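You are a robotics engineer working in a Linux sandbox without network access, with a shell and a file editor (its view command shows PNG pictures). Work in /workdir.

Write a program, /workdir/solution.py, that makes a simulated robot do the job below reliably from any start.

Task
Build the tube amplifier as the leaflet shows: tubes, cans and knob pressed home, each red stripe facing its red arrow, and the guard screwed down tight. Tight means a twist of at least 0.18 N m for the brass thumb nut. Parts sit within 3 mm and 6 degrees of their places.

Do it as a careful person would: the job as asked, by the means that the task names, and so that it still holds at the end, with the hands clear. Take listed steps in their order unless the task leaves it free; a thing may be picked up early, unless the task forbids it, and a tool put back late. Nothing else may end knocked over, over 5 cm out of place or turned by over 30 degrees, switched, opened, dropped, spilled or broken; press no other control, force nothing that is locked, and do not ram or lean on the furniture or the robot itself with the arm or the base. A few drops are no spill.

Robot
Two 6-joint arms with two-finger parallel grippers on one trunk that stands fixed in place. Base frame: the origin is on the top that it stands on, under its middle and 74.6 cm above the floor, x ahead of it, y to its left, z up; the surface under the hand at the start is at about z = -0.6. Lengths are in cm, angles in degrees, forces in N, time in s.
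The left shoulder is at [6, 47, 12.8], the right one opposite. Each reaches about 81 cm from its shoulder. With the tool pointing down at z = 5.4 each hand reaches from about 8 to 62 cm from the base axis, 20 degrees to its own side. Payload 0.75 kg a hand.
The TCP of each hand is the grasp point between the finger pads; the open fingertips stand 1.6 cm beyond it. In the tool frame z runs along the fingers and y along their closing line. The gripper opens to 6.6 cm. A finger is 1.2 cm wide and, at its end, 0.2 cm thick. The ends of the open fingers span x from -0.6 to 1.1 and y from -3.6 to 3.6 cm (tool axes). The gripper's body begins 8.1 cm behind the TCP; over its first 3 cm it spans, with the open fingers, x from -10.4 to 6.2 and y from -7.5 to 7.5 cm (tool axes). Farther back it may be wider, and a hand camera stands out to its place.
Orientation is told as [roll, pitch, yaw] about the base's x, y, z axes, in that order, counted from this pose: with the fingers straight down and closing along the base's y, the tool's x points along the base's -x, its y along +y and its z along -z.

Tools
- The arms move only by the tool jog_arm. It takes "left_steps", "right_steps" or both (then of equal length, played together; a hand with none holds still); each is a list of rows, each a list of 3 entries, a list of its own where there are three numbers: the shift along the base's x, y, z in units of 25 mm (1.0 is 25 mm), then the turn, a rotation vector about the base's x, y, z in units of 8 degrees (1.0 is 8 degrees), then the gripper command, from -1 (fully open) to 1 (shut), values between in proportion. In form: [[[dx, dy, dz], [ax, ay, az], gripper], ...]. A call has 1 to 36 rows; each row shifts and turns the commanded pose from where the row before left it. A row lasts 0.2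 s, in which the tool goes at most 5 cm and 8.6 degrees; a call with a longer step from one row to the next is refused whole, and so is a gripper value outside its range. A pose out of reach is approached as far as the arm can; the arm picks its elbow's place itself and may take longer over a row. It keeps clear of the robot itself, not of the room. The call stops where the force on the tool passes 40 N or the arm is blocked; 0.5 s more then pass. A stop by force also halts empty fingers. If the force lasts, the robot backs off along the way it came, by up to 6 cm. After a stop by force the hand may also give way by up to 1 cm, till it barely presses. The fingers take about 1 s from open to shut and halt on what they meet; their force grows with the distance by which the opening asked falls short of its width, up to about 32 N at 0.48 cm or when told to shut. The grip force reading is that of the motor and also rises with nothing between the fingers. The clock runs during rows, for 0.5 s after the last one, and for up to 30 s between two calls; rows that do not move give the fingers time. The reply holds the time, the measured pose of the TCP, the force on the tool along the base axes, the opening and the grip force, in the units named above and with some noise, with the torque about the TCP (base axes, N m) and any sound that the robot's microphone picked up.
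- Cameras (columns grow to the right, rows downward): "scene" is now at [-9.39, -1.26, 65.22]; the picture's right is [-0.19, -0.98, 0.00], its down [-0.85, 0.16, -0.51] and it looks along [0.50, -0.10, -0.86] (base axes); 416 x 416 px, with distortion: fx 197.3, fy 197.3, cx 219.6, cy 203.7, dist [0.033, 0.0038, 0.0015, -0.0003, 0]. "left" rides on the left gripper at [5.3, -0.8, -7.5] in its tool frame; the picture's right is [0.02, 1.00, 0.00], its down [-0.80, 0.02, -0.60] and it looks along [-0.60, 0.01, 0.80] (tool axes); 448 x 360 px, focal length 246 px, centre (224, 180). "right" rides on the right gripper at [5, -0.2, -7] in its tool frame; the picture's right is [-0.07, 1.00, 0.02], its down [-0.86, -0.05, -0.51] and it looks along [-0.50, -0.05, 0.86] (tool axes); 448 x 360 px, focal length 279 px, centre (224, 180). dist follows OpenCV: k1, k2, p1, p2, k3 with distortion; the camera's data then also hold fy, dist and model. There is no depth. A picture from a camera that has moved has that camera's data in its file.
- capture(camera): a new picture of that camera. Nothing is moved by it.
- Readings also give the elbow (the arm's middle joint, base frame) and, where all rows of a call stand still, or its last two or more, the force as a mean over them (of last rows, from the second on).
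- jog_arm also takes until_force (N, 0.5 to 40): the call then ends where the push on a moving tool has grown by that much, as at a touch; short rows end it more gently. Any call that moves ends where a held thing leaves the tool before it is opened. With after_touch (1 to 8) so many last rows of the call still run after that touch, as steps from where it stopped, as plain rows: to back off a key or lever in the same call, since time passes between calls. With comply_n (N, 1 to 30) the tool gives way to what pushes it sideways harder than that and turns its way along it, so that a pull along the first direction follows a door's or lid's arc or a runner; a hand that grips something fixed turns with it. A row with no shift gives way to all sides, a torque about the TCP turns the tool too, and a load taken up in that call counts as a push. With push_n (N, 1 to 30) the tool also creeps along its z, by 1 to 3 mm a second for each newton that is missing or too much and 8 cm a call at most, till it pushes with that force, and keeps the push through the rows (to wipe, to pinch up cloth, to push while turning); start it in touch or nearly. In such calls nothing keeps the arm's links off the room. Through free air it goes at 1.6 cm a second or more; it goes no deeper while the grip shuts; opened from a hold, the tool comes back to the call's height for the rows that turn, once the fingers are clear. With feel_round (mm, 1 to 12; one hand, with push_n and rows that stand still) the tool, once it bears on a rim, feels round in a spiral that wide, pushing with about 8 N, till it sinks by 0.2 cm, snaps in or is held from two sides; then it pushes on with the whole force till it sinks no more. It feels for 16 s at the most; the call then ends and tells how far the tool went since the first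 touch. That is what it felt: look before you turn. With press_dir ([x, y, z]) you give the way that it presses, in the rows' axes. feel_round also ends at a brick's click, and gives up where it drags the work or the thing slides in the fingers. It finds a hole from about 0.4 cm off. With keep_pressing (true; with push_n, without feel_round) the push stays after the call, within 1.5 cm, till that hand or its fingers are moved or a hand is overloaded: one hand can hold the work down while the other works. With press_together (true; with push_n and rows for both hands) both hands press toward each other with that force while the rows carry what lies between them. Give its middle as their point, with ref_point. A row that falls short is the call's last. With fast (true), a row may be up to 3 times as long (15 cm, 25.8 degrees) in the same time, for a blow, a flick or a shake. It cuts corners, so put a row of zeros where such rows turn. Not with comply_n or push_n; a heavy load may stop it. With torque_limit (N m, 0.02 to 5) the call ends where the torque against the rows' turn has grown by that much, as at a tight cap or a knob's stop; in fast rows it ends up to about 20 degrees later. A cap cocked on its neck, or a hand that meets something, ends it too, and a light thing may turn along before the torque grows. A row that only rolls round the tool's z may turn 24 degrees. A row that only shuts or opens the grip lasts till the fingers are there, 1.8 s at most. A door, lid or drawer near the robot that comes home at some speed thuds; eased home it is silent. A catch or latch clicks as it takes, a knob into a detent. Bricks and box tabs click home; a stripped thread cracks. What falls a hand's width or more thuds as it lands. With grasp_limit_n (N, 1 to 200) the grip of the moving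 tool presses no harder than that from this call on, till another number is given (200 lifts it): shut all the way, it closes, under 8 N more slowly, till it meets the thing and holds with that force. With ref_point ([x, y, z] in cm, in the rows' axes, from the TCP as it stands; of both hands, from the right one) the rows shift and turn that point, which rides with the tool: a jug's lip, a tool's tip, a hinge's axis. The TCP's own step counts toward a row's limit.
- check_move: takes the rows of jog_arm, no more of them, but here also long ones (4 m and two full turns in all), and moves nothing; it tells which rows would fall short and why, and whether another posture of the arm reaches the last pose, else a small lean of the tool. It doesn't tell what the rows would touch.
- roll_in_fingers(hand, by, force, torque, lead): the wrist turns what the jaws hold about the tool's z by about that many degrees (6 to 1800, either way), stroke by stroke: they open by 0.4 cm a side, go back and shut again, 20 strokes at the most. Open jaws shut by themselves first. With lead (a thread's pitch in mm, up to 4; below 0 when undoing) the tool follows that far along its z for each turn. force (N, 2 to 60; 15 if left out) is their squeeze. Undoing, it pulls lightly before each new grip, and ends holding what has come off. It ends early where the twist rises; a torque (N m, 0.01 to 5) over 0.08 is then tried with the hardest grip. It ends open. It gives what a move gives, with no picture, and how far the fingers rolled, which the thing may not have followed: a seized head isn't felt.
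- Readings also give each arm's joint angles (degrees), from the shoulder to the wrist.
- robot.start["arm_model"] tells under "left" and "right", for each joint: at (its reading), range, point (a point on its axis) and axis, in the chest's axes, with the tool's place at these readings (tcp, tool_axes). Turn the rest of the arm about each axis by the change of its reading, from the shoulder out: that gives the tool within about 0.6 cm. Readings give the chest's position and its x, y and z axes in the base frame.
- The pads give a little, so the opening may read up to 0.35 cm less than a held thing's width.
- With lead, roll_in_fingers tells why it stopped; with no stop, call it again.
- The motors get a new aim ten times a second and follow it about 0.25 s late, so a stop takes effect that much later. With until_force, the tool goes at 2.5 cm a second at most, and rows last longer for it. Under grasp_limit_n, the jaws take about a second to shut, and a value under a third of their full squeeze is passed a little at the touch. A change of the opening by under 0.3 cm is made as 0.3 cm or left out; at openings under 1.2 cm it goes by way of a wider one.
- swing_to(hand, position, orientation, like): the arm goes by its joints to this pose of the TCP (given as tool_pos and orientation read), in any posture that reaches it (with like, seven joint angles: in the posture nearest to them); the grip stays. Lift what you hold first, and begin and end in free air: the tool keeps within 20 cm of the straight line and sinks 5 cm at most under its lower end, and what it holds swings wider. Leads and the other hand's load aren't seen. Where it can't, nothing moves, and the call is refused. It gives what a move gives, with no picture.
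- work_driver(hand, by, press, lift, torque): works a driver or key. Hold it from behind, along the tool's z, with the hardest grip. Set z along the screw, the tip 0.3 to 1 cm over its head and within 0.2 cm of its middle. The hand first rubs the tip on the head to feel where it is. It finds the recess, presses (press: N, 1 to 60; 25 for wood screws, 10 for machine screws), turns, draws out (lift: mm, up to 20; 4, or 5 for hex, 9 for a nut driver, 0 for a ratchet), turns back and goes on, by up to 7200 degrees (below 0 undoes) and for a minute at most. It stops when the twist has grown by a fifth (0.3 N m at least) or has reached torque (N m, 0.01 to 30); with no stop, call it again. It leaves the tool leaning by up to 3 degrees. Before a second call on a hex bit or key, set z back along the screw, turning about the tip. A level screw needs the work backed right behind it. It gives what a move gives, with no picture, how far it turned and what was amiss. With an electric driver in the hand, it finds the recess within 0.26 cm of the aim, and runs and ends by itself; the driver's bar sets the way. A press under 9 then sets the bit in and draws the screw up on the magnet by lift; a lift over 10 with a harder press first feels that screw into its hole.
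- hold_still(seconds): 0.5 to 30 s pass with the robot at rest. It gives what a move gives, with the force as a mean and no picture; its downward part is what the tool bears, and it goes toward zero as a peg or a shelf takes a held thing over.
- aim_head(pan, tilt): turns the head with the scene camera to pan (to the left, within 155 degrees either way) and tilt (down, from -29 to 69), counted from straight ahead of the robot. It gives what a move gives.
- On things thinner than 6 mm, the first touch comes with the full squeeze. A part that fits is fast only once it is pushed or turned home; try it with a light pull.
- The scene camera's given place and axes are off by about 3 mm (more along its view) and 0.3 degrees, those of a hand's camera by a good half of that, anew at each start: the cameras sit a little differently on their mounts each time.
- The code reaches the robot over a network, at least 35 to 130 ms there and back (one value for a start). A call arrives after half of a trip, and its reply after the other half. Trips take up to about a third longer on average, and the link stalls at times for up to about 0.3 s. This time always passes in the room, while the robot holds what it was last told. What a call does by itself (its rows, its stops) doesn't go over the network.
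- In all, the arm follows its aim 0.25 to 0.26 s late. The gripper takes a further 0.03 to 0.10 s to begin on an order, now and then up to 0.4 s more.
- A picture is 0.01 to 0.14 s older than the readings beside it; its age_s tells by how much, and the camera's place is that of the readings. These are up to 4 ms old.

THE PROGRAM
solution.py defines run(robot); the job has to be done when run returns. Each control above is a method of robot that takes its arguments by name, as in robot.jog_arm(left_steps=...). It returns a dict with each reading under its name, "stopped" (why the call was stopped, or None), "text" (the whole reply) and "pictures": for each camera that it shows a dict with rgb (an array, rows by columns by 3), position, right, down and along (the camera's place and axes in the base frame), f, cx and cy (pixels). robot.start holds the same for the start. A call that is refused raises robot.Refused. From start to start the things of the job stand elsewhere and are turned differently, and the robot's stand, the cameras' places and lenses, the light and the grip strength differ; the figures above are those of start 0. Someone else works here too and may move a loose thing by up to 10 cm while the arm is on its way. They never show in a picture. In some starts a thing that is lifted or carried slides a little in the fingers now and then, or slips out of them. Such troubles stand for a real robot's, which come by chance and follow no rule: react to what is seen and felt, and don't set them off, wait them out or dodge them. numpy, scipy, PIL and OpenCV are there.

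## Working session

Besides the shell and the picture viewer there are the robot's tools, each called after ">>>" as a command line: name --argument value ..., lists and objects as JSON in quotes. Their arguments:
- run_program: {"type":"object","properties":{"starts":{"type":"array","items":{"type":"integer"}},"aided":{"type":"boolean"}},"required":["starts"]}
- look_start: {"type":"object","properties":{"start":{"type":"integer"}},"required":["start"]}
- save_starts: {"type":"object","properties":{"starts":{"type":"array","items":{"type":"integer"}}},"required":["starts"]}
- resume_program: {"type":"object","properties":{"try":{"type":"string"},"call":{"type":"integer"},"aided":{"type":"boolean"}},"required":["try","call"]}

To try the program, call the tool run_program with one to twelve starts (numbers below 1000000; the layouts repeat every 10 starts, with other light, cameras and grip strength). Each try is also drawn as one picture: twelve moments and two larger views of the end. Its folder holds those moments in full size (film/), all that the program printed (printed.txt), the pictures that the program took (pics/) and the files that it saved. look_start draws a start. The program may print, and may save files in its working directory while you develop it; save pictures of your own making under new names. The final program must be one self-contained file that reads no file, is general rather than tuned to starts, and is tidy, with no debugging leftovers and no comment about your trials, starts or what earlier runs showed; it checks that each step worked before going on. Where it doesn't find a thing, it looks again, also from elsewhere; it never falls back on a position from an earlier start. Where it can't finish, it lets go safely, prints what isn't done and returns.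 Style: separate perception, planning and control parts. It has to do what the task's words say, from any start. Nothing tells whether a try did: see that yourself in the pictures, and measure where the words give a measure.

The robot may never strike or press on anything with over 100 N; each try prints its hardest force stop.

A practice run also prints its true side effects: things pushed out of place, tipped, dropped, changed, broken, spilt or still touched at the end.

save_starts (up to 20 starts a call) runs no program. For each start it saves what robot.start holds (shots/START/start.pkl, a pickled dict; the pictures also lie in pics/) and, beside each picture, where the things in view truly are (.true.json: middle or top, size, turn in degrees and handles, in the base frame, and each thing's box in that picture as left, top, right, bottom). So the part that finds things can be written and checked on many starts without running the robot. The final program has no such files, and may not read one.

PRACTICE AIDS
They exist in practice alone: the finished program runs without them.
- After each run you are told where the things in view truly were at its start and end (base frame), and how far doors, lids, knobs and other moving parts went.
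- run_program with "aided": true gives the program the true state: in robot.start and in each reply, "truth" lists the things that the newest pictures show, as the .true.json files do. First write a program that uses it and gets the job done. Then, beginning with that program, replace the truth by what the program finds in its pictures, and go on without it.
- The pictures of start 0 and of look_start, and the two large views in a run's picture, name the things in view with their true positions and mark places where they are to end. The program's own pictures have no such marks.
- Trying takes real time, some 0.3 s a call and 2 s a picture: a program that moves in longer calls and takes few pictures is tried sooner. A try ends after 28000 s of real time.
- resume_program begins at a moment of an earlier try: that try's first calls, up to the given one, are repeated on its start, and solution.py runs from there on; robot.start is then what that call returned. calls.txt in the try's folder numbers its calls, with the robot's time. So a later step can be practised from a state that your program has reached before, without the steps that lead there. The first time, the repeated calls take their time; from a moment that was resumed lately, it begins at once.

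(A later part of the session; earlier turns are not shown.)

```bash
cd /workdir && cat src/70_lookout.py src/90_assembly.py dev/util.py dev/e11.py dev/e13.py
```

```text
# ======================================================================================
# Perception in motion: taking the cameras to where they see
# ======================================================================================

class Lookout:
    """Keeps the world up to date."""

    WORK_MIDDLE, WORK_REACH = (33.0, 0.0), (26.0, 68.0)

    def __init__(self, rig):
        self.rig = rig
        self.world = self.calibration = None

    def look(self, arm):
        """A view from a hand, in which the fingers and the other arm are ruled out."""
        view, other = arm.look(), self.rig.other(arm)
        for hand, side in itertools.product((arm, other), (-1, 1)):
            corners = apply(hand.pose, finger_corners(hand.opening, side))[:16 if hand is arm else None]
            if view.local(corners)[:, 2].min() > 0.5:
                view.blank(corners, 5)
        view.screens = arm_solids(other.kinematics, other.q)[:3] + [PALM.moved(other.pose)]
        return view

    def overview(self, pan=0.0, tilt=56.0):
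        self.rig.robot.aim_head(pan=pan, tilt=tilt)
        picture = self.rig.robot.capture(camera="scene")["pictures"]["scene"]
        return View(picture, camera_pose(picture))

    def find_work(self):
        """Finds the chassis with the head's camera and calibrates both arms on it."""
        rig = self.rig
        rig.unexplored = [box([-100, -150, -10], [150, 150, 13]), box([58, -150, 0], [150, 150, 31])]
        for pan, tilt in ((0, 56), (15, 50), (-15, 62)):
            scene = self.overview(pan, tilt)
            for chassis in rough_poses(scene, CHASSIS, 0.96, [40, 0, 5.5], (20, 45), 10)[:3]:
                board = rough_poses(scene, BOARD, 0.96, origin(chassis) - 5 * Z, (18, 18), 4)[0]
                self.world = rig.world = World(0.96, chassis, board)
                self.calibration = Calibration(rig.arms, self.world)
                if all(self.calibrate(arm) for arm in self.free_arms(origin(chassis))):
                    return
        raise Setback("the chassis was not found")

    def calibrate(self, arm, wanted=6):
        """Looks at the chassis from postures that differ widely. False if it does not show."""
        world = self.world
        self.rig.park(self.rig.other(arm))
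        q, _ = self.rig.space(arm).viewpoints(arm.mount, origin(world.chassis) + Z, [22, 29, 36], [5, 25, 40, 52])
        q = q[(np.abs(q[:, 3]) < 85) & (np.abs(q[:, 5]) < 140)]
        postures = [q[np.argmin(effort(q - np.median(q, 0)))]]
        while len(postures) < wanted + 3:
            postures.append(q[np.argmax(np.min([effort(q - other) for other in postures], 0))])
        gains, misses = [], 0
        while len(gains) < wanted and misses < (4 if gains else 2):
            choice = np.argmin(effort(np.array(postures[:wanted - len(gains) if gains else 1]) - arm.q))
            self.rig.travel(arm, postures.pop(choice))
            view = self.look(arm)
            fit = find_chassis_near(view, world.scale, world.chassis, world.shapes())
            if fit.support < 0.65 or fit.count < (60 if world.parts else 100):
                misses += 1
                continue
            self.calibration.add(arm, arm.motors, view, CHASSIS, fit)
            self.calibration.solve()
            gains.append(colour_gains(view, world.scale, fit.pose))
        if gains and not world.parts:
            arm.colour_gains = np.median(gains, 0)
        self.rig.park(arm)
        return len(gains) >= wanted - 1

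    def sweep(self, arm, points, needs, rng):
        """Takes pictures till each point has been seen as often as it needs, or no posture helps."""
        space, lens = self.rig.space(arm), self.look(arm)
        own = points[norm(points - arm.kinematics.shoulder) < 62]
        q = np.concatenate([rng.permutation(space.viewpoints(arm.mount, target * [1, 1, 0] + 3 * Z, [27, 31],
                                                             [rng.uniform(8, 30)])[0])[:40]
                            for target in rng.permutation(own)[:40]])
        cameras = arm.camera(q)
        rays = points - origin(cameras)[:, None]
        worth = (sample(lens.clear, lens.pixels(apply(lens.pose @ inverse(cameras), points)))
                 * np.clip((48 - norm(rays)) / 10, 0, 1) * np.clip(-5 * unit(rays)[..., 2] - 3, 0, 1))
        for solid in self.world.screens()[:2] + STAND:
            worth *= [~solid.hides(points, eye) for eye in origin(cameras)]
        shots = []
        while (gains := np.minimum(worth, needs) @ needs).max() > 18:
            best = np.argmax(gains / (1.0 + effort(q - arm.q)))
            self.rig.travel(arm, q[best])
            shots.append((arm, arm.motors, self.look(arm)))
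            needs -= np.minimum(worth[best], needs)
            worth[norm(origin(cameras) - origin(cameras[best])) < 8] *= 0.3
        return shots

    def survey(self):
        """Views of the whole work top. They also refine the calibration."""
        world = self.world
        points = free_spots(world, self.WORK_MIDDLE, self.WORK_REACH, spacing=4.0)
        points = np.concatenate([points + 1.5 * Z, points[::2] + PILLAR.length * Z])
        needs = np.where(world.placed(BOARD.levels(), world.board)[1].distance(points * [1, 1, 0]) < 12, 2.0, 0.7)
        rng = np.random.default_rng(len(self.calibration.sightings))
        shots = []
        for arm in self.rig.arms.values():
            own = (points[:, 1] * arm.kinematics.side < 4)
            shots += self.sweep(arm, points[own], needs[own], rng)
            self.rig.park(arm)
        views = [view for _, _, view in shots]
        board, screens = fit_board(world, views).pose, world.screens()
        for arm, motors, view in shots:
            for shape, pose, hiding in ((BOARD, board, screens), (CHASSIS, world.chassis, world.shapes())):
                if len(visible_edges(shape, world.scale, pose, view, hiding).points) > 40:
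                    fit = fit_shape(shape, world.scale, pose, [view], [0.5] * 6, (8, 6, 4, 3, 2), hiding)
                    if fit.support > 0.7:
                        self.calibration.add(arm, motors, view, shape, fit)
        self.calibration.solve()
        for arm, motors, view in shots:
            view.pose = arm.camera(motors + arm.kinematics.offset)
        return views

    def find_parts(self):
        """Surveys the work top anew and finds the parts that are not in their seats."""
        world = self.world
        views = self.survey()
        world.parts = [part for part in world.parts if part.seat]
        wanted = [seat.kind for seat in SEATS if not world.occupant(seat)]
        spots = free_spots(world, self.WORK_MIDDLE, self.WORK_REACH)
        sights = [sight for kind in dict.fromkeys(wanted) for sight in sights_of(world, kind, views, spots, 12)]
        world.parts += distinct_parts(world, sights, wanted)
        self.rig.unexplored = []
        log("cal", *[np.r_[untwist(a.kinematics.foot)[3:5], a.kinematics.offset].round(1) for a in self.rig.arms.values()], np.sqrt((self.calibration.misfit ** 2).mean()).round(2), true_chassis(self.rig.robot))  #dev
        log("found", [(p.kind.name[:3], origin(p.pose).round().astype(int).tolist(), round(float(p.l), 2)) for p in world.parts if not p.seat])  #dev

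    def vantage(self, arm, target, merit, distances, slants):
        """A view of the target from the side that has the most merit, in a list that is empty if
        the arm cannot get one."""
        arm.asked_opening = FULL_OPENING
        q, ways = self.rig.space(arm).viewpoints(arm.mount, target, distances, slants, squint=20)
        costs = (0.25 * effort(q - arm.q) + 0.25 * effort(q - PARKED) + norm(ways) / 14 - merit(unit(ways))
                 + 0.5 * shortfall(arm.kinematics.slack(q), 0, 15))
        try:
            self.rig.travel(arm, *q[np.argsort(costs)[:60:12]])
        except Setback as setback:
            log("  no vantage", setback)  #dev
            print(f"A view was left out: {setback}")
            return []
        return [self.look(arm)]

    def free_arms(self, target):
        """The arms that hold nothing, the one nearest to the target first."""
        return sorted((arm for arm in self.rig.arms.values() if not arm.load),
                      key=lambda arm: norm(arm.kinematics.shoulder - target))

    def views_round(self, target, count, distances, slants):
        """Views of a place from sides that differ, taken by the nearer arm."""
        arm = self.free_arms(target)[0]
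        self.rig.park(self.rig.other(arm))
        views = []

        def novelty(ways):
            return sum(np.minimum(angle_between(ways, view.eye - target), 60) / 25 for view in views)

        for _ in range(count):
            views += self.vantage(arm, target, novelty, distances, slants)
        return views

    def confirm(self, part):
        """Measures a part from close by. False if it is not there."""
        scale, screens = self.world.scale, self.world.screens(part)
        distances = (24, 30) if part.kind is GUARD else np.array([0, 4, 11]) + max(16, 2.2 * part.kind.length)
        views = self.views_round(landmarks(part.kind, scale, part.pose)[0], 2, distances, (10, 25, 35, 45))
        if not views:
            return False
        sight = recognise(part.kind, scale, part.pose, views, screens, reversal=0.7)
        log("  confirm", round(sight.likeness, 2), origin(sight.pose - part.pose), round(angle_between(axis_of(sight.pose), axis_of(part.pose))))  #dev
        for view in views: show(view, part.kind, sight.pose, "confirm")  #dev
        if sight.likeness < part.kind.doubt * (0.55 if part.seat else 1):
            return False
        part.pose, part.oriented = sight.pose, False
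        self.read_stripe(part, views)
        return True

    def search_near(self, part):
        """Looks for a part round the place where it was last known to be."""
        world = self.world
        world.parts.remove(part)
        place = landmarks(part.kind, world.scale, part.pose)[0]
        place[2] = world.ground(place) + 2
        views = self.views_round(place, 3, (28, 33), (5, 18, 30))
        sights = sights_of(world, part.kind, views, free_spots(world, place, (14, 14)), 6) if views else []
        log("  search", [(round(s.likeness, 2), origin(s.pose).round(1).tolist()) for s in sights[:3]])  #dev
        world.parts += distinct_parts(world, sights, [part.kind])

    def read_stripe(self, part, views):
        """Turns a keyed part's x axis to its stripe, if that shows. Returns how squarely it did."""
        if not part.kind.keyed:
            return 0.0
        bearing, squareness = stripe_bearing(self.world.scale, part.pose, views, self.world.screens(part))
        if squareness > (0.5 if part.oriented and abs(bearing) < 25 else 0.0):
            part.pose, part.oriented = part.pose @ turn("z", bearing), True
        return squareness

    def drift(self, view):
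        """The motion that takes the chassis from where it is known to be to where the view shows it;
        None if it is not near there."""
        world = self.world
        fit = fit_shape(CHASSIS, world.scale, world.chassis, [view], [0.2, 0.2, 0.08, 0.15, 0.15, 0.3], (10, 7, 5, 3, 2),
                        world.shapes())
        log("    chassis", untwist(inverse(world.chassis) @ fit.pose), round(fit.support, 2), fit.count, true_chassis(self.rig.robot))  #dev
        if fit.count < 40:
            return np.eye(4)
        near = fit.support > 0.6 and norm(origin(fit.pose - world.chassis)) < 0.6
        return fit.pose @ inverse(world.chassis) if near else None

    def check_chassis(self):
        """Looks whether the chassis is still in its place, and measures it anew if not."""
        world = self.world
        corners = apply(world.chassis, patch([-10, 10], [-6, 6], 0, ()))
        for view in self.views_round(origin(world.chassis) + Z, 1, (27, 33), (5, 20, 32)):
            drift = self.drift(view)
            if drift is None or norm((apply(drift, corners) - corners)[:, :2]).max() > 0.2:
                self.find_chassis_again()

    def find_chassis_again(self):
        """Measures the place of a chassis that has been moved, with all that sits on it."""
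        world, before = self.world, self.world.chassis
        self.calibration.add_place(before)
        nearest, *others = self.free_arms(origin(before))
        if not self.calibrate(nearest, 3):
            self.calibration.add_place(rough_poses(self.overview(), CHASSIS, world.scale, origin(before), (13, 13), 10)[0])
            if not self.calibrate(nearest, 3):
                self.calibration.add_place(before)
                raise Setback("the chassis was not found again")
        for arm in others:
            self.calibrate(arm, 2)
        log("  chassis again", untwist(inverse(before) @ world.chassis), true_chassis(self.rig.robot))  #dev

    def watch(self, arm, sides=(Y, -Y)):
        """Views of what an arm holds: its own, and the other hand's from one of the tool's sides."""
        middle = landmarks(arm.load.kind, self.world.scale, arm.load.pose)[0]

        def merit(ways):
            facing = (ways @ arm.pose[:3, :3] @ np.transpose(sides)).max(1)
            return 2 * facing - (ways @ axis_of(arm.load.pose)) ** 2 - self.world.clutter(middle, ways)

        return self.vantage(self.rig.other(arm), middle, merit, (16, 20, 25, 32), (5, 20, 35, 50, 64)) + [self.look(arm)]

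    def measure_hold(self, arm, views):
        """Finds how a part sits between the fingers. False if the views leave that in doubt."""
        part, scale = arm.load, self.world.scale
        screens, pads = self.world.screens(part), arm.pose @ shift(FINGER_MIDDLE, 0, 1.0)
        slight, wide = [0.15, 0.06, 0.15, 0.6, 2, 0.6], [0.5, 0.08, 0.6, 0.8, 12, 0.8]

        def sight(guess, spread):
            pose = search_pose(part.kind, scale, guess, views, spread, inverse(guess) @ pads, screens).pose
            return Sight(likeness(part.kind, scale, pose, views, screens), part.kind, pose)

        best = sight(part.pose, slight)
        scores = [round(best.likeness, 2)]  #dev
        for guess in either_end(part.kind, scale, part.pose)[:2 if part.kind.pins else 1]:
            other = sight(guess, wide)
            scores.append(round(other.likeness, 2))  #dev
            if other.likeness > 1.4 * best.likeness + 0.1:
                best = other
        log("    hold", views[0].index, untwist(inverse(pads) @ best.pose @ inverse(part.pose) @ pads), *scores, len(views), "err", true_error(arm, part.pose), true_error(arm, best.pose))  #dev
        for view in views: show(view, part.kind, best.pose, "hold")  #dev
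        if best.likeness < part.kind.doubt / 2 + 0.06:
            return False
        part.oriented &= axis_of(best.pose) @ axis_of(part.pose) > 0
        part.pose = best.pose
        arm.hold(part)
        return True

    def follow_nut(self, arm, part):
        """Finds a nut on its rod from the hand that turns it. False if it does not show."""
        view = self.look(arm)
        fit = search_pose(part.kind, self.world.scale, part.pose, [view], [0.2, 0.2, 0.1, 0.5, 0.5, 0.01], np.eye(4))
        log("    nut", origin(fit.pose - part.pose), round(fit.support, 2), fit.count, origin(fit.pose - self.world.seat_pose(part.seat)))  #dev
        show(view, part.kind, fit.pose, "nut")  #dev
        if fit.support > 0.4:
            part.pose = shift_by(origin(fit.pose))
        return fit.support > 0.4
# ======================================================================================
# The job
# ======================================================================================

class Assembly:
    ATTEMPTS = 6

    def __init__(self, robot):
        self.rig = Rig(robot)
        self.lookout = Lookout(self.rig)
        self.mishaps = Setback, robot.Refused
        self.world = self.handler = self.fitter = None

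    def prepare(self):
        for arm in self.rig.arms.values():
            arm.follow([PARKED])
        TAG[0] = "cal"  #dev
        self.lookout.find_work()
        TAG[0] = "survey"  #dev
        self.lookout.find_parts()
        self.world = self.rig.world
        self.handler = Handler(self.rig, self.lookout, Planner(list(self.rig.arms.values()), self.world))
        self.fitter = Fitter(self.handler)

    def fill(self, seat):
        """Gets a part into this seat and, if it can, home there, recovering from setbacks."""
        TAG[0] = seat.name; log("==", seat.name, self.rig.robot.n, self.rig.robot.clock, len(_SHOWN))  #dev
        doubtful = None
        for attempt in range(self.ATTEMPTS):
            try:
                self.lookout.check_chassis()
                if doubtful:
                    self.trace(doubtful, seat)
                    doubtful = None
                if attempt in (2, 4):
                    self.handler.empty_hands()
                if not self.world.occupant(seat):
                    self.fitter.insert(self.handler.bring(seat), seat)
                return self.fitter.secure(self.world.occupant(seat))
            except self.mishaps as mishap:
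                print(f"{seat.name}: {mishap}")
                log("SETBACK", self.rig.robot.n, len(_SHOWN), mishap, [f.name for f in traceback.extract_tb(mishap.__traceback__)][1:])  #dev
                doubtful = getattr(mishap, "part", None) or doubtful
        if not self.world.occupant(seat):
            raise Setback(f"the {seat.name} could not be fitted")

    def trace(self, part, seat):
        """Finds out what has become of a part that was meant for the seat."""
        world, last_known = self.world, part.pose
        if part not in world.parts:
            return
        if norm(origin(last_known - world.seat_pose(seat))[:2]) < 6:
            part.pose = shift(z=0.3) @ world.seat_pose(seat)
            if self.lookout.confirm(part) and world.has_entered(part, seat):
                part.seat = seat
                return
        part.seat, part.snapped, part.pose = None, False, last_known
        self.lookout.search_near(part)

    def withdraw(self):
        """Sets down what is still held and takes both hands away from the work."""
        steps = [self.handler.empty_hands] if self.handler else []
        steps += [lambda arm=arm: self.rig.park(arm) for arm in self.rig.arms.values() if self.rig.world]
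        for step in steps:
            try:
                step()
            except self.mishaps as mishap:
                print(f"While withdrawing: {mishap}")

    def unfinished(self):
        done = [part.seat for part in self.world.parts if part.home] if self.world else []
        return [seat.name for seat in SEATS if not any(seat is other for other in done)]


def run(robot):
    assembly = Assembly(robot)
    try:
        assembly.prepare()
        for seat in SEATS:
            assembly.fill(seat)
    except assembly.mishaps as mishap:
        print(f"Giving up: {mishap}")
    assembly.withdraw()
    unfinished = assembly.unfinished()
    print("Not done: " + ", ".join(unfinished) if unfinished else "The amplifier is built.")
import pickle, time, os, traceback
np.set_printoptions(precision=2, suppress=True, linewidth=200)
_LOG = []
def log(*a):
    with open('log.txt', 'a') as f: f.write(' '.join(map(str, a)) + '\n')
def print(*a): pass
class Spy:
    """records the replies of the robot"""
    def __init__(s, robot):
        s._r = robot; s.start = robot.start; s.Refused = robot.Refused; s.truth = {}; s.n = 0; s.clock = 0; s.ch = next((t for t in robot.start.get('truth') or [] if t['name'] == 'amplifier chassis'), dict(centre=[0, 0, 0], foot_top_z=[0, 0], yaw=0))
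        s._note(robot.start)
    def _note(s, r):
        if r.get('truth'): s.truth = r['truth']
        s.clock = r.get('clock', s.clock)
    def __getattr__(s, name):
        def call(**kw):
            r = getattr(s._r, name)(**kw); s.n += 1; s._note(r)
            known = ('stops so far', 'clock', 'left_', 'right_', 'chest', 'head pan', 'taken', 'heard: snap', 'left joints allow', 'right joints allow', 'every row')
            extra = [l for l in r['text'].split('\n') if not l.startswith(known)]
            if extra and name != 'check_move': log('   #', s.n, name, s.clock, ' | '.join(extra)[:260])
            return r
        return call
def true_things(robot, name): return [t for t in robot.truth if t['name'] == name]
def keep(view, tag, **kw):
    os.makedirs('views', exist_ok=True)
    pickle.dump(dict(rgb=view.rgb, pose=view.pose, f=view.focal, c=view.centre + .5, clear=np.packbits(view.clear), tag=tag, **kw), open(f'views/{len(_LOG):03d}.pkl', 'wb'))
    _LOG.append(dict(hand=kw['hand'])); return len(_LOG) - 1
TAG = ['']; RIG = []; _SHOWN = []
_look = Lookout.look
def _spy_look(self, arm):
    v = _look(self, arm); o = self.rig.other(arm); RIG[:] = [self.rig]; W = self.world
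    v.index = keep(v, TAG[0], hand=arm.hand, foot=arm.kinematics.foot, offset=arm.kinematics.offset, motors=arm.motors, tool=arm.pose, other=o.pose, gains=arm.colour_gains, opening=arm.opening, clock=arm.robot.clock, call=arm.robot.n, truth=arm.robot.truth,
                   chassis=W.chassis, board=W.board, scale=W.scale, parts=[(p.kind.name, p.pose, bool(p.seat), p is arm.load, p is o.load) for p in W.parts], screens=[(s.pose, s.half, s.round) for s in v.screens]); return v
Lookout.look = _spy_look
def show(view, kind, pose, text=''):
    W = RIG[0].world; im = cv2.resize(view.rgb, None, fx=2, fy=2, interpolation=cv2.INTER_CUBIC)
    for k, p in zip(*((kind, pose) if isinstance(kind, list) else ([kind], [pose]))):
        for q in view.pixels(apply(p, visible_edges(k, W.scale, p, view).points)): cv2.circle(im, tuple(((q + .5) * 32 - 8).astype(int).tolist()), 22, (255, 0, 255), -1, cv2.LINE_AA, 4)
    cv2.putText(im, f'{view.index} {_LOG[view.index]["hand"]} {TAG[0]} {text}', (4, 26), 0, .9, (255, 255, 0), 2)
    os.makedirs('shown', exist_ok=True); cv2.imwrite(f'shown/{len(_SHOWN):03d}.jpg', im[..., ::-1]); _SHOWN.append(1)
def rel(arm, goal):
    d = untwist(inverse(goal) @ arm.load.pose); R = goal[:3,:3]
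    return np.r_[R @ d[:3], R @ d[3:]]
def desc(g): return f'{angle_between(axis_of(g),-Z):.0f}@{apply(g,[.3,0,.6]).round(1).tolist()}'.replace(' ','')
NAMES={'can':'capacitor can','large tube':'large vacuum tube','small tube':'small vacuum tube','knob':'volume knob','pillar':'guard pillar','thumb nut':'brass thumb nut','guard':'tube guard'}
def _true(robot, kind, pose):
    W = RIG[0].world; ch = true_things(robot, 'amplifier chassis')
    if ch: robot.ch = ch[0]
    off = origin(W.chassis) - [*robot.ch['centre'][:2], robot.ch['foot_top_z'][0] + W.scale * CHASSIS.HEIGHT]
    c = apply(pose, W.scale * Z * (.25 if kind is GUARD else (kind.length + kind.bottom) / 2))
    t = min(true_things(robot, NAMES[kind.name]), key=lambda t: norm(t['centre'] + off - c), default=None)
    return (c, t['centre'] + off, t) if t else (c, c * np.nan, dict(tilt=np.nan, yaw=np.nan))
def true_chassis(robot):
    W = RIG[0].world; ch = true_things(robot, 'amplifier chassis')
    if ch: robot.ch = ch[0]
    return f"C{robot.ch['centre'][:2]} {robot.ch['yaw']} W{origin(W.chassis).round(1)} {heading(W.chassis[:3, 0]):.1f}"
def true_error(arm, pose):
    c, tc, t = _true(arm.robot, arm.load.kind, pose)
    return np.r_[(c - tc) @ arm.pose[:3, :3], angle_between(axis_of(pose), Z) - t['tilt']].round(1)
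def true_state(robot, part):
    W = RIG[0].world; c, tc, t = _true(robot, part.kind, part.pose)
    home = min((_true(robot, part.kind, W.seat_pose(s))[0] for s in SEATS if s.kind is part.kind), key=lambda h: norm(h - c))
    return '' if np.isnan(tc[0]) else f"T{(tc - home).round(1)} t{t['tilt']} y{wrap(t['yaw'] - robot.ch['yaw']):.0f}"
def joint_state(arm):
    tau = arm.kinematics.jacobian(arm.motors).T @ np.r_[np.array(arm.reply[arm.hand + '_force']) / 100, arm.torque]
    if arm.strain is None: return ''
    return f"{(arm.aim(arm.course, arm.sense) + arm.strain - arm.aim(arm.q, 0))[[1, 2, 4]].round(1)} {(-tau / arm.STIFFNESS)[[1, 2, 4]].round(1)}"
def guarded(f):
    def run(robot):
        try: f(Spy(robot))
        except Exception: log(traceback.format_exc()); print(traceback.format_exc()[-200:])
        import resource; log('rss', resource.getrusage(0).ru_maxrss // 1000, 'cpu', round(time.process_time()))
    return run
def restore(robot, path):
    """the assembly as it stood when a saved view was taken"""
    v = pickle.load(open(path, 'rb')); K = {k.name: k for k in (CAN, LARGE_TUBE, SMALL_TUBE, KNOB, PILLAR, NUT, GUARD)}
    first = pickle.load(open(os.path.dirname(path) + '/../model.pkl' if os.path.exists(os.path.dirname(path) + '/../model.pkl') else '/workdir/shots/0/start.pkl', 'rb'))
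    robot.start = dict(robot.start, arm_model=first['arm_model'], pictures={})
    if 'left_opening' not in robot.start: robot.start.update({k: x for k, x in robot.hold_still(seconds=.5).items() if k != 'pictures'})
    robot.ch = next((t for t in v['truth'] if t['name'] == 'amplifier chassis'), robot.ch)
    A = Assembly(robot); W = A.world = A.rig.world = A.lookout.world = World(v['scale'], v['chassis'], v['board']); RIG[:] = [A.rig]
    k = int(path[-7:-4])
    for arm in A.rig.arms.values():
        u = next(u for u in (pickle.load(open(path[:-7] + f'{j:03d}.pkl', 'rb')) for j in range(k, -1, -1)) if u['hand'] == arm.hand)
        arm.kinematics.offset = wrap(arm.kinematics.joints(u['tool']) - u['motors']); arm.mount = inverse(u['tool']) @ u['pose']; arm.colour_gains = u['gains']
        if 'foot' in u: arm.kinematics.foot, arm.kinematics.offset = u['foot'], u['offset']
    for name, pose, seated, mine, others in v['parts']:
        p = Part(K[name], pose); W.parts.append(p)
        if seated: p.seat, p.home = min((s for s in SEATS if s.kind is p.kind), key=lambda s: norm(origin(W.seat_pose(s) - pose))), True
        arm = A.rig.arms[v['hand']]
        for a in [arm] * mine + [A.rig.other(arm)] * others: a.hold(p); a.asked_opening = 0.0
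    A.lookout.calibration = Calibration(A.rig.arms, W)
    A.handler = Handler(A.rig, A.lookout, Planner(list(A.rig.arms.values()), W)); A.fitter = Fitter(A.handler)
    return A
@guarded
def run(robot):
    A = Assembly(robot); A.ATTEMPTS = 3; A.prepare(); s = int(os.getcwd().split('start')[1])
    for seat in SEATS[7:] if s // 10 % 2 else SEATS[:7]:
        try: A.fill(seat)
        except Setback as e: log('GIVEUP', e); break
    A.withdraw(); log('END', robot.n, robot.clock, A.unfinished())
_run = run
@guarded
def run(robot):
    _run(robot); W = RIG[0].world
    log('END', robot.n, robot.clock, [s.name for s in SEATS if not (W.occupant(s) and W.occupant(s).home)])
```

```bash
cd /workdir && cat src/80_handling.py src/50_routes.py src/25_seats.py
```

```text
# ======================================================================================
# Control: picking up, passing on and setting down
# ======================================================================================

def squared_up(kind, pose, tool):
    """The pose that a part takes when flat fingers shut on it."""
    pads = tool @ shift(FINGER_MIDDLE, 0, 0.7)
    local = inverse(pads) @ pose
    spine = 0 if kind is GUARD else 2
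    along = local[:3, spine]
    touched = origin(local) - along * (origin(local) @ along)
    turned = twist([0, 0, 0, *np.degrees(np.cross(along, unit(along * [1, 0, 1])))])
    return pads @ shift_by(touched * [1, 0, 1]) @ turned @ shift_by(-touched) @ local


class Handler:
    """Gets a part into a hand that holds it fit for its seat."""

    def __init__(self, rig, lookout, planner):
        self.rig, self.lookout, self.planner, self.world = rig, lookout, planner, rig.world
        self.misses = []     # tool poses at which the fingers did not get hold of a part

    def approach(self, pick):
        """Takes the open hand in front of a part and looks whether it is still there."""
        _, part, arm, grip, opening = pick
        arm.asked_opening = min(opening, FULL_OPENING)
        self.rig.reach(arm, part.pose @ grip @ Planner.BACK_OFF)
        view, screens, point = self.lookout.look(arm), self.world.screens(part), origin(part.pose @ grip)
        pivot = inverse(part.pose) @ frame(point, point - view.eye, view.pose[:3, 0])
        pose = search_pose(part.kind, self.world.scale, part.pose, [view], [0.2, 0.2, 0.05, 0.5, 0.5, 2], pivot,
                           screens).pose
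        seen = likeness(part.kind, self.world.scale, pose, [view], screens) > part.kind.doubt * 0.6
        log("  take: off", untwist(inverse(part.pose @ grip) @ pose @ grip), round(likeness(part.kind, self.world.scale, pose, [view], screens), 2))  #dev
        show(view, part.kind, pose, "take")  #dev
        if seen:
            part.pose = pose
        return seen

    def grasp(self, pick):
        _, part, arm, grip, _ = pick
        tool = part.pose @ grip
        self.misses.append(tool)
        arm.glide(tool @ shift(z=-2.6), speed=1.5, rest=2)
        arm.settle(tool @ shift(z=-2.6), tolerance=0.12, tries=2)
        arm.glide(tool, speed=0.6, rest=2)
        log("  at", untwist(inverse(tool) @ arm.pose))  #dev
        if norm(origin(arm.pose - tool)) > 0.7:
            raise Setback(f"the fingers did not get round the {part.kind.name}")
        arm.set_opening(0.0)
        log("  shut", arm.opening, arm.reply[arm.hand + "_grip_force"])  #dev
        if abs(arm.opening + 0.2 - self.planner.grips(part.kind).widths.mean()) > 0.5:
            self.let_go(arm, pick.opening)
            raise Setback(f"the fingers did not shut on the {part.kind.name}")
        self.misses.pop()
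        part.pose = squared_up(part.kind, part.pose, arm.pose)
        arm.hold(part)

    def let_go(self, arm, opening=None):
        arm.relax()
        arm.load = None
        arm.set_opening(opening or arm.opening + 1.1, grasp_limit_n=200)
        arm.back_off()

    def choose(self, seat):
        """The loose part that is easiest to bring to the seat, confirmed by a close look."""
        for _ in range(4):
            if not self.world.loose(seat.kind):
                self.lookout.find_parts()
            parts = self.world.loose(seat.kind)
            part = min(parts, key=lambda part: cheapest(self.picks(part, seat)).cost, default=None)
            if part and self.lookout.confirm(part):
                return part
            if part:
                self.lookout.search_near(part)
        raise Setback(f"no {seat.kind.name} was found")

    def picks(self, part, seat):
        """Ways to pick a part up, the best one first; those like an earlier miss come later."""
        def cost(pick):
            unlike = [norm(untwist(inverse(miss) @ part.pose @ pick.grip) / [2, 2, 2, 20, 20, 20]) for miss in self.misses]
            return pick.cost + 2 * np.exp(-np.square(unlike)).sum()

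        picks = self.planner.picks(part, self.planner.prospects(part, seat))
        return sorted((pick._replace(cost=cost(pick)) for pick in picks), key=lambda pick: pick.cost)

    def pick_up(self, seat):
        """Lifts a part for the seat; returns the arm that holds it."""
        for last_try in (False, True):
            part = self.choose(seat)
            for pick in self.picks(part, seat)[:150]:
                self.rig.park(self.rig.other(pick.arm))
                if pick.arm.admits(pick.arm.kinematics.joints(part.pose @ pick.grip @ [Planner.BACK_OFF, np.eye(4)])):
                    break
            else:
                raise Setback(f"no hand can get at the {part.kind.name}")
            log("  pick", round(pick.cost, 1), pick.arm.hand, desc(pick.grip), round(pick.opening, 1), origin(part.pose))  #dev
            if self.approach(pick) or last_try:
                break
        self.grasp(pick)
        pick.arm.glide(shift(z=3) @ pick.arm.pose)
        return pick.arm

    def pass_on(self, giver, handover):
        """Hands the part to the other arm, which is returned."""
        part, taker = giver.load, self.rig.other(giver)
        log("  pass", round(handover.cost, 1), desc(handover.grip), origin(handover.meeting))  #dev
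        self.rig.park(taker)
        self.rig.reach(giver, handover.meeting @ giver.grip)
        if part.kind.slender:
            self.lookout.measure_hold(giver, self.lookout.watch(giver))
        pick = Pick(0, part, taker, handover.grip, giver.opening + 1.6)
        self.approach(pick)
        self.grasp(pick)
        self.let_go(giver)
        self.rig.park(giver)
        return taker

    def examine(self, arm):
        """Measures how the part sits in the fingers. A keyed one is turned till its stripe faces a camera."""
        part = arm.load
        if not part.kind.slender:
            self.lookout.measure_hold(arm, [self.lookout.look(arm)])
            return
        sides = [Y, -Y]
        for _ in range(6 if part.kind.keyed else 2):
            showing = self.planner.showing(arm, sides)
            if showing.pose is None:
                break
            self.rig.park(self.rig.other(arm))
            self.rig.reach(arm, showing.pose @ arm.grip)
            side = max(sides, key=lambda side: arm.pose[2, :3] @ side)
            views = self.lookout.watch(arm, [side])
            measured = self.lookout.measure_hold(arm, views)
            squareness = self.lookout.read_stripe(part, views)
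            arm.hold(part)
            if squareness > 0.75 if part.kind.keyed else measured:
                return
            sides = [arm.grip[0, :3] if part.oriented else (inverse(arm.grip) @ turn("z", 135) @ arm.grip)[:3, :3] @ side]
        if part.kind.keyed and not part.oriented:
            raise Setback(f"the stripe of the {part.kind.name} was not seen")

    def set_down(self, arm, pose):
        log("  set down", origin(pose))  #dev
        self.rig.park(self.rig.other(arm))
        self.rig.reach(arm, shift(z=2.5) @ pose @ arm.grip)
        arm.glide(shift(z=0.8) @ pose @ arm.grip, rest=2)
        arm.dip(origin(arm.load.pose - pose)[2] + 0.4, 3)
        self.let_go(arm)

    def empty_hands(self):
        arm = self.rig.holder()
        if arm:
            place = cheapest(self.planner.resting_places(arm))
            if place.pose is None:
                raise Setback(f"there is no room to set the {arm.load.kind.name} down")
            self.set_down(arm, place.pose)

    def bring(self, seat):
        """Returns an arm that holds a part so that it can put it into the seat."""
        for regrips in range(6):
            arm = self.rig.holder() or self.pick_up(seat)
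            if np.isfinite(self.planner.seating(arm, seat).cost):
                self.examine(arm)
            seating = self.planner.seating(arm, seat)
            log("  seating cost", round(seating.cost, 1))  #dev
            if seating.cost < 2.5 + regrips ** 2:
                return arm
            prospects = self.planner.prospects(arm.load, seat)
            handover = self.planner.handover(arm, self.rig.other(arm), prospects)
            options = [seating, handover]
            if arm.load.kind.squat or np.isinf(cheapest(options).cost):
                options.append(self.planner.setting_down(arm, prospects))
            best = cheapest(options)
            if np.isinf(best.cost):
                break
            if best is seating:
                return arm
            if best is handover:
                self.pass_on(arm, handover)
            else:
                self.set_down(arm, best.pose)
        raise Setback(f"no hold was found for the {seat.name}")
# ======================================================================================
# Planning: free ways and viewpoints for an arm
# ======================================================================================

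JOINT_EFFORT = np.array([1.2, 1.2, 1.0, 0.6, 0.7, 0.45]) / 100


def effort(change):
    return norm(change * JOINT_EFFORT)


class Space:
    """The room that an arm has, with its fingers at some opening and perhaps a load in them."""

    def __init__(self, kinematics, solids, opening, load=None):
        self.kinematics, self.solids = kinematics, solids
        self.hand = hand_balls(opening) if load is None else np.concatenate([hand_balls(opening), load])

    def gaps(self, q, enough=3.0):
        links = self.kinematics.links(q)
        balls = np.concatenate([carry(links[5], self.hand), carry(links[2], FOREARM_BALLS)], -2)
        return clearance(balls, self.solids, enough)

    def detours(self, start, goal, count, rng):
        """Postures to go by: above either end, and scattered about the direct way."""
        ends = self.kinematics.tool(np.array([start, goal]))
        raised = [shift(z=height) @ ends @ shift(z=-back) for height, back in ((5, 0), (12, 0), (0, 6), (6, 10))]
        between = start + rng.uniform(0, 1, (count, 1)).round(1) * (goal - start)
        scatter = (rng.normal(0, 1, (count, 6)) * [15, 10, 15, 20, 20, 15] - [0, 25, 0, 0, 0, 0])
        q = np.concatenate([self.kinematics.joints(np.concatenate(raised)),
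                            between + scatter * rng.uniform(0.2, 1 + count / 200, (count, 1))])
        return q[self.kinematics.slack(q) > 0]

    def route(self, start, goal):
        """Joint waypoints from start to goal that keep as wide a margin as can be, or None. Near the
        ends, where the gap may be smaller, the way has to lead out into the open."""
        ends = origin(self.kinematics.tool(np.array([start, goal])))
        end_gaps = self.gaps(np.array([start, goal]))

        def free(q, margin):
            away = norm(origin(self.kinematics.tool(q))[:, None] - ends)
            return self.gaps(q) >= np.minimum((end_gaps - 0.25 + 0.1 * margin * away).min(1), margin)

        rng = np.random.default_rng(0)
        for count, margin in ((40, 1.6), (150, 1.6), (300, 0.9), (400, 0.5)):
            nodes = self.detours(start, goal, count, rng)
            nodes = np.concatenate([[start, goal], nodes[free(nodes, margin)]])
            lengths = effort(nodes[:, None] - nodes) + 0.08
            checked = set()
            for _ in range(3 * count):
                before = dijkstra(lengths, indices=1, return_predecessors=True)[1]
                if before[0] < 0:
                    break
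                way = [0]
                while way[-1] != 1:
                    way.append(before[way[-1]])
                for a, b in set(zip(way, way[1:])) - checked:
                    if not free(np.linspace(nodes[a], nodes[b], int(60 * lengths[a, b])), margin).all():
                        lengths[a, b] = lengths[b, a] = np.inf
                        break
                    checked.add((a, b))
                else:
                    return nodes[way[1:]]
        return None

    def viewpoints(self, mount, target, distances, slants, squint=12):
        """Postures in which the hand's camera sees the target past the fingers, and the ways from the
        target to the camera. Slants are counted from straight above, the squint from the fingers' direction."""
        azimuth, slant, distance, roll = grid(np.arange(0, 360, 20), slants, distances, np.arange(0, 360, 30))
        gazes = (shift_by(target) @ turn("z", azimuth) @ turn("y", 180 - slant) @ shift(z=-distance)
                 @ turn("z", roll))
        q = self.kinematics.joints(gazes @ turn("y", squint) @ shift_by(-origin(mount)))
        usable = self.kinematics.slack(q) > 4
        for solid in self.solids:
            if solid.distance(target) > 0.2:
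                usable &= ~solid.hides(origin(gazes), target)
        usable[usable] = self.gaps(q[usable]) > 2.0
        return q[usable], origin(gazes[usable]) - target
# pose: where the part ends, in the chassis's frame; entry: how far above that it first meets the
# chassis; play: how far it is then sure to go in without force; fastening: "press", "rest" or "screw"
Seat = namedtuple("Seat", "name kind pose entry play fastening")


def seat_pair(names, kind, x, y, z, *fit):
    return [Seat(f"{kind.name} {name}", kind, shift(side * x, y, z) @ turn("z", -90), *fit)
            for name, side in zip(names, (-1, 1))]


def leaflet_seats(c=CHASSIS):
    """The seats in the leaflet's order. A large tube's x axis, its stripe, points at the arrow."""
    ends, guard_top = ("by V1", "by V4"), PILLAR.length + GUARD.THICKNESS
    return [*seat_pair(("C1", "C2"), CAN, c.CAN_X, c.CAN_Y, c.SOCKET_SEAT, CAN.pins.length, 0.4, "press"),
            *seat_pair(("V2", "V3"), LARGE_TUBE, c.LARGE_X, c.ROW, c.SOCKET_SEAT, LARGE_TUBE.pins.length, 0.45, "press"),
            *seat_pair(("V1", "V4"), SMALL_TUBE, c.SMALL_X, c.ROW, c.SOCKET_SEAT, SMALL_TUBE.pins.length, 0.45, "press"),
            Seat("knob", KNOB, shift(0, c.KNOB_Y, c.KNOB_SEAT), c.SHAFT_TOP - c.KNOB_SEAT, 0.7, "press"),
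            *seat_pair(ends, PILLAR, c.ROD_X, c.ROW, 0, c.ROD_TOP, 1.3, "rest"),
            Seat("guard", GUARD, shift(0, c.ROW, PILLAR.length), c.ROD_TOP - PILLAR.length, 1.4, "rest"),
            *seat_pair(ends, NUT, c.ROD_X, c.ROW, guard_top, c.ROD_TOP - guard_top, 0.4, "screw")]


SEATS = leaflet_seats()
```

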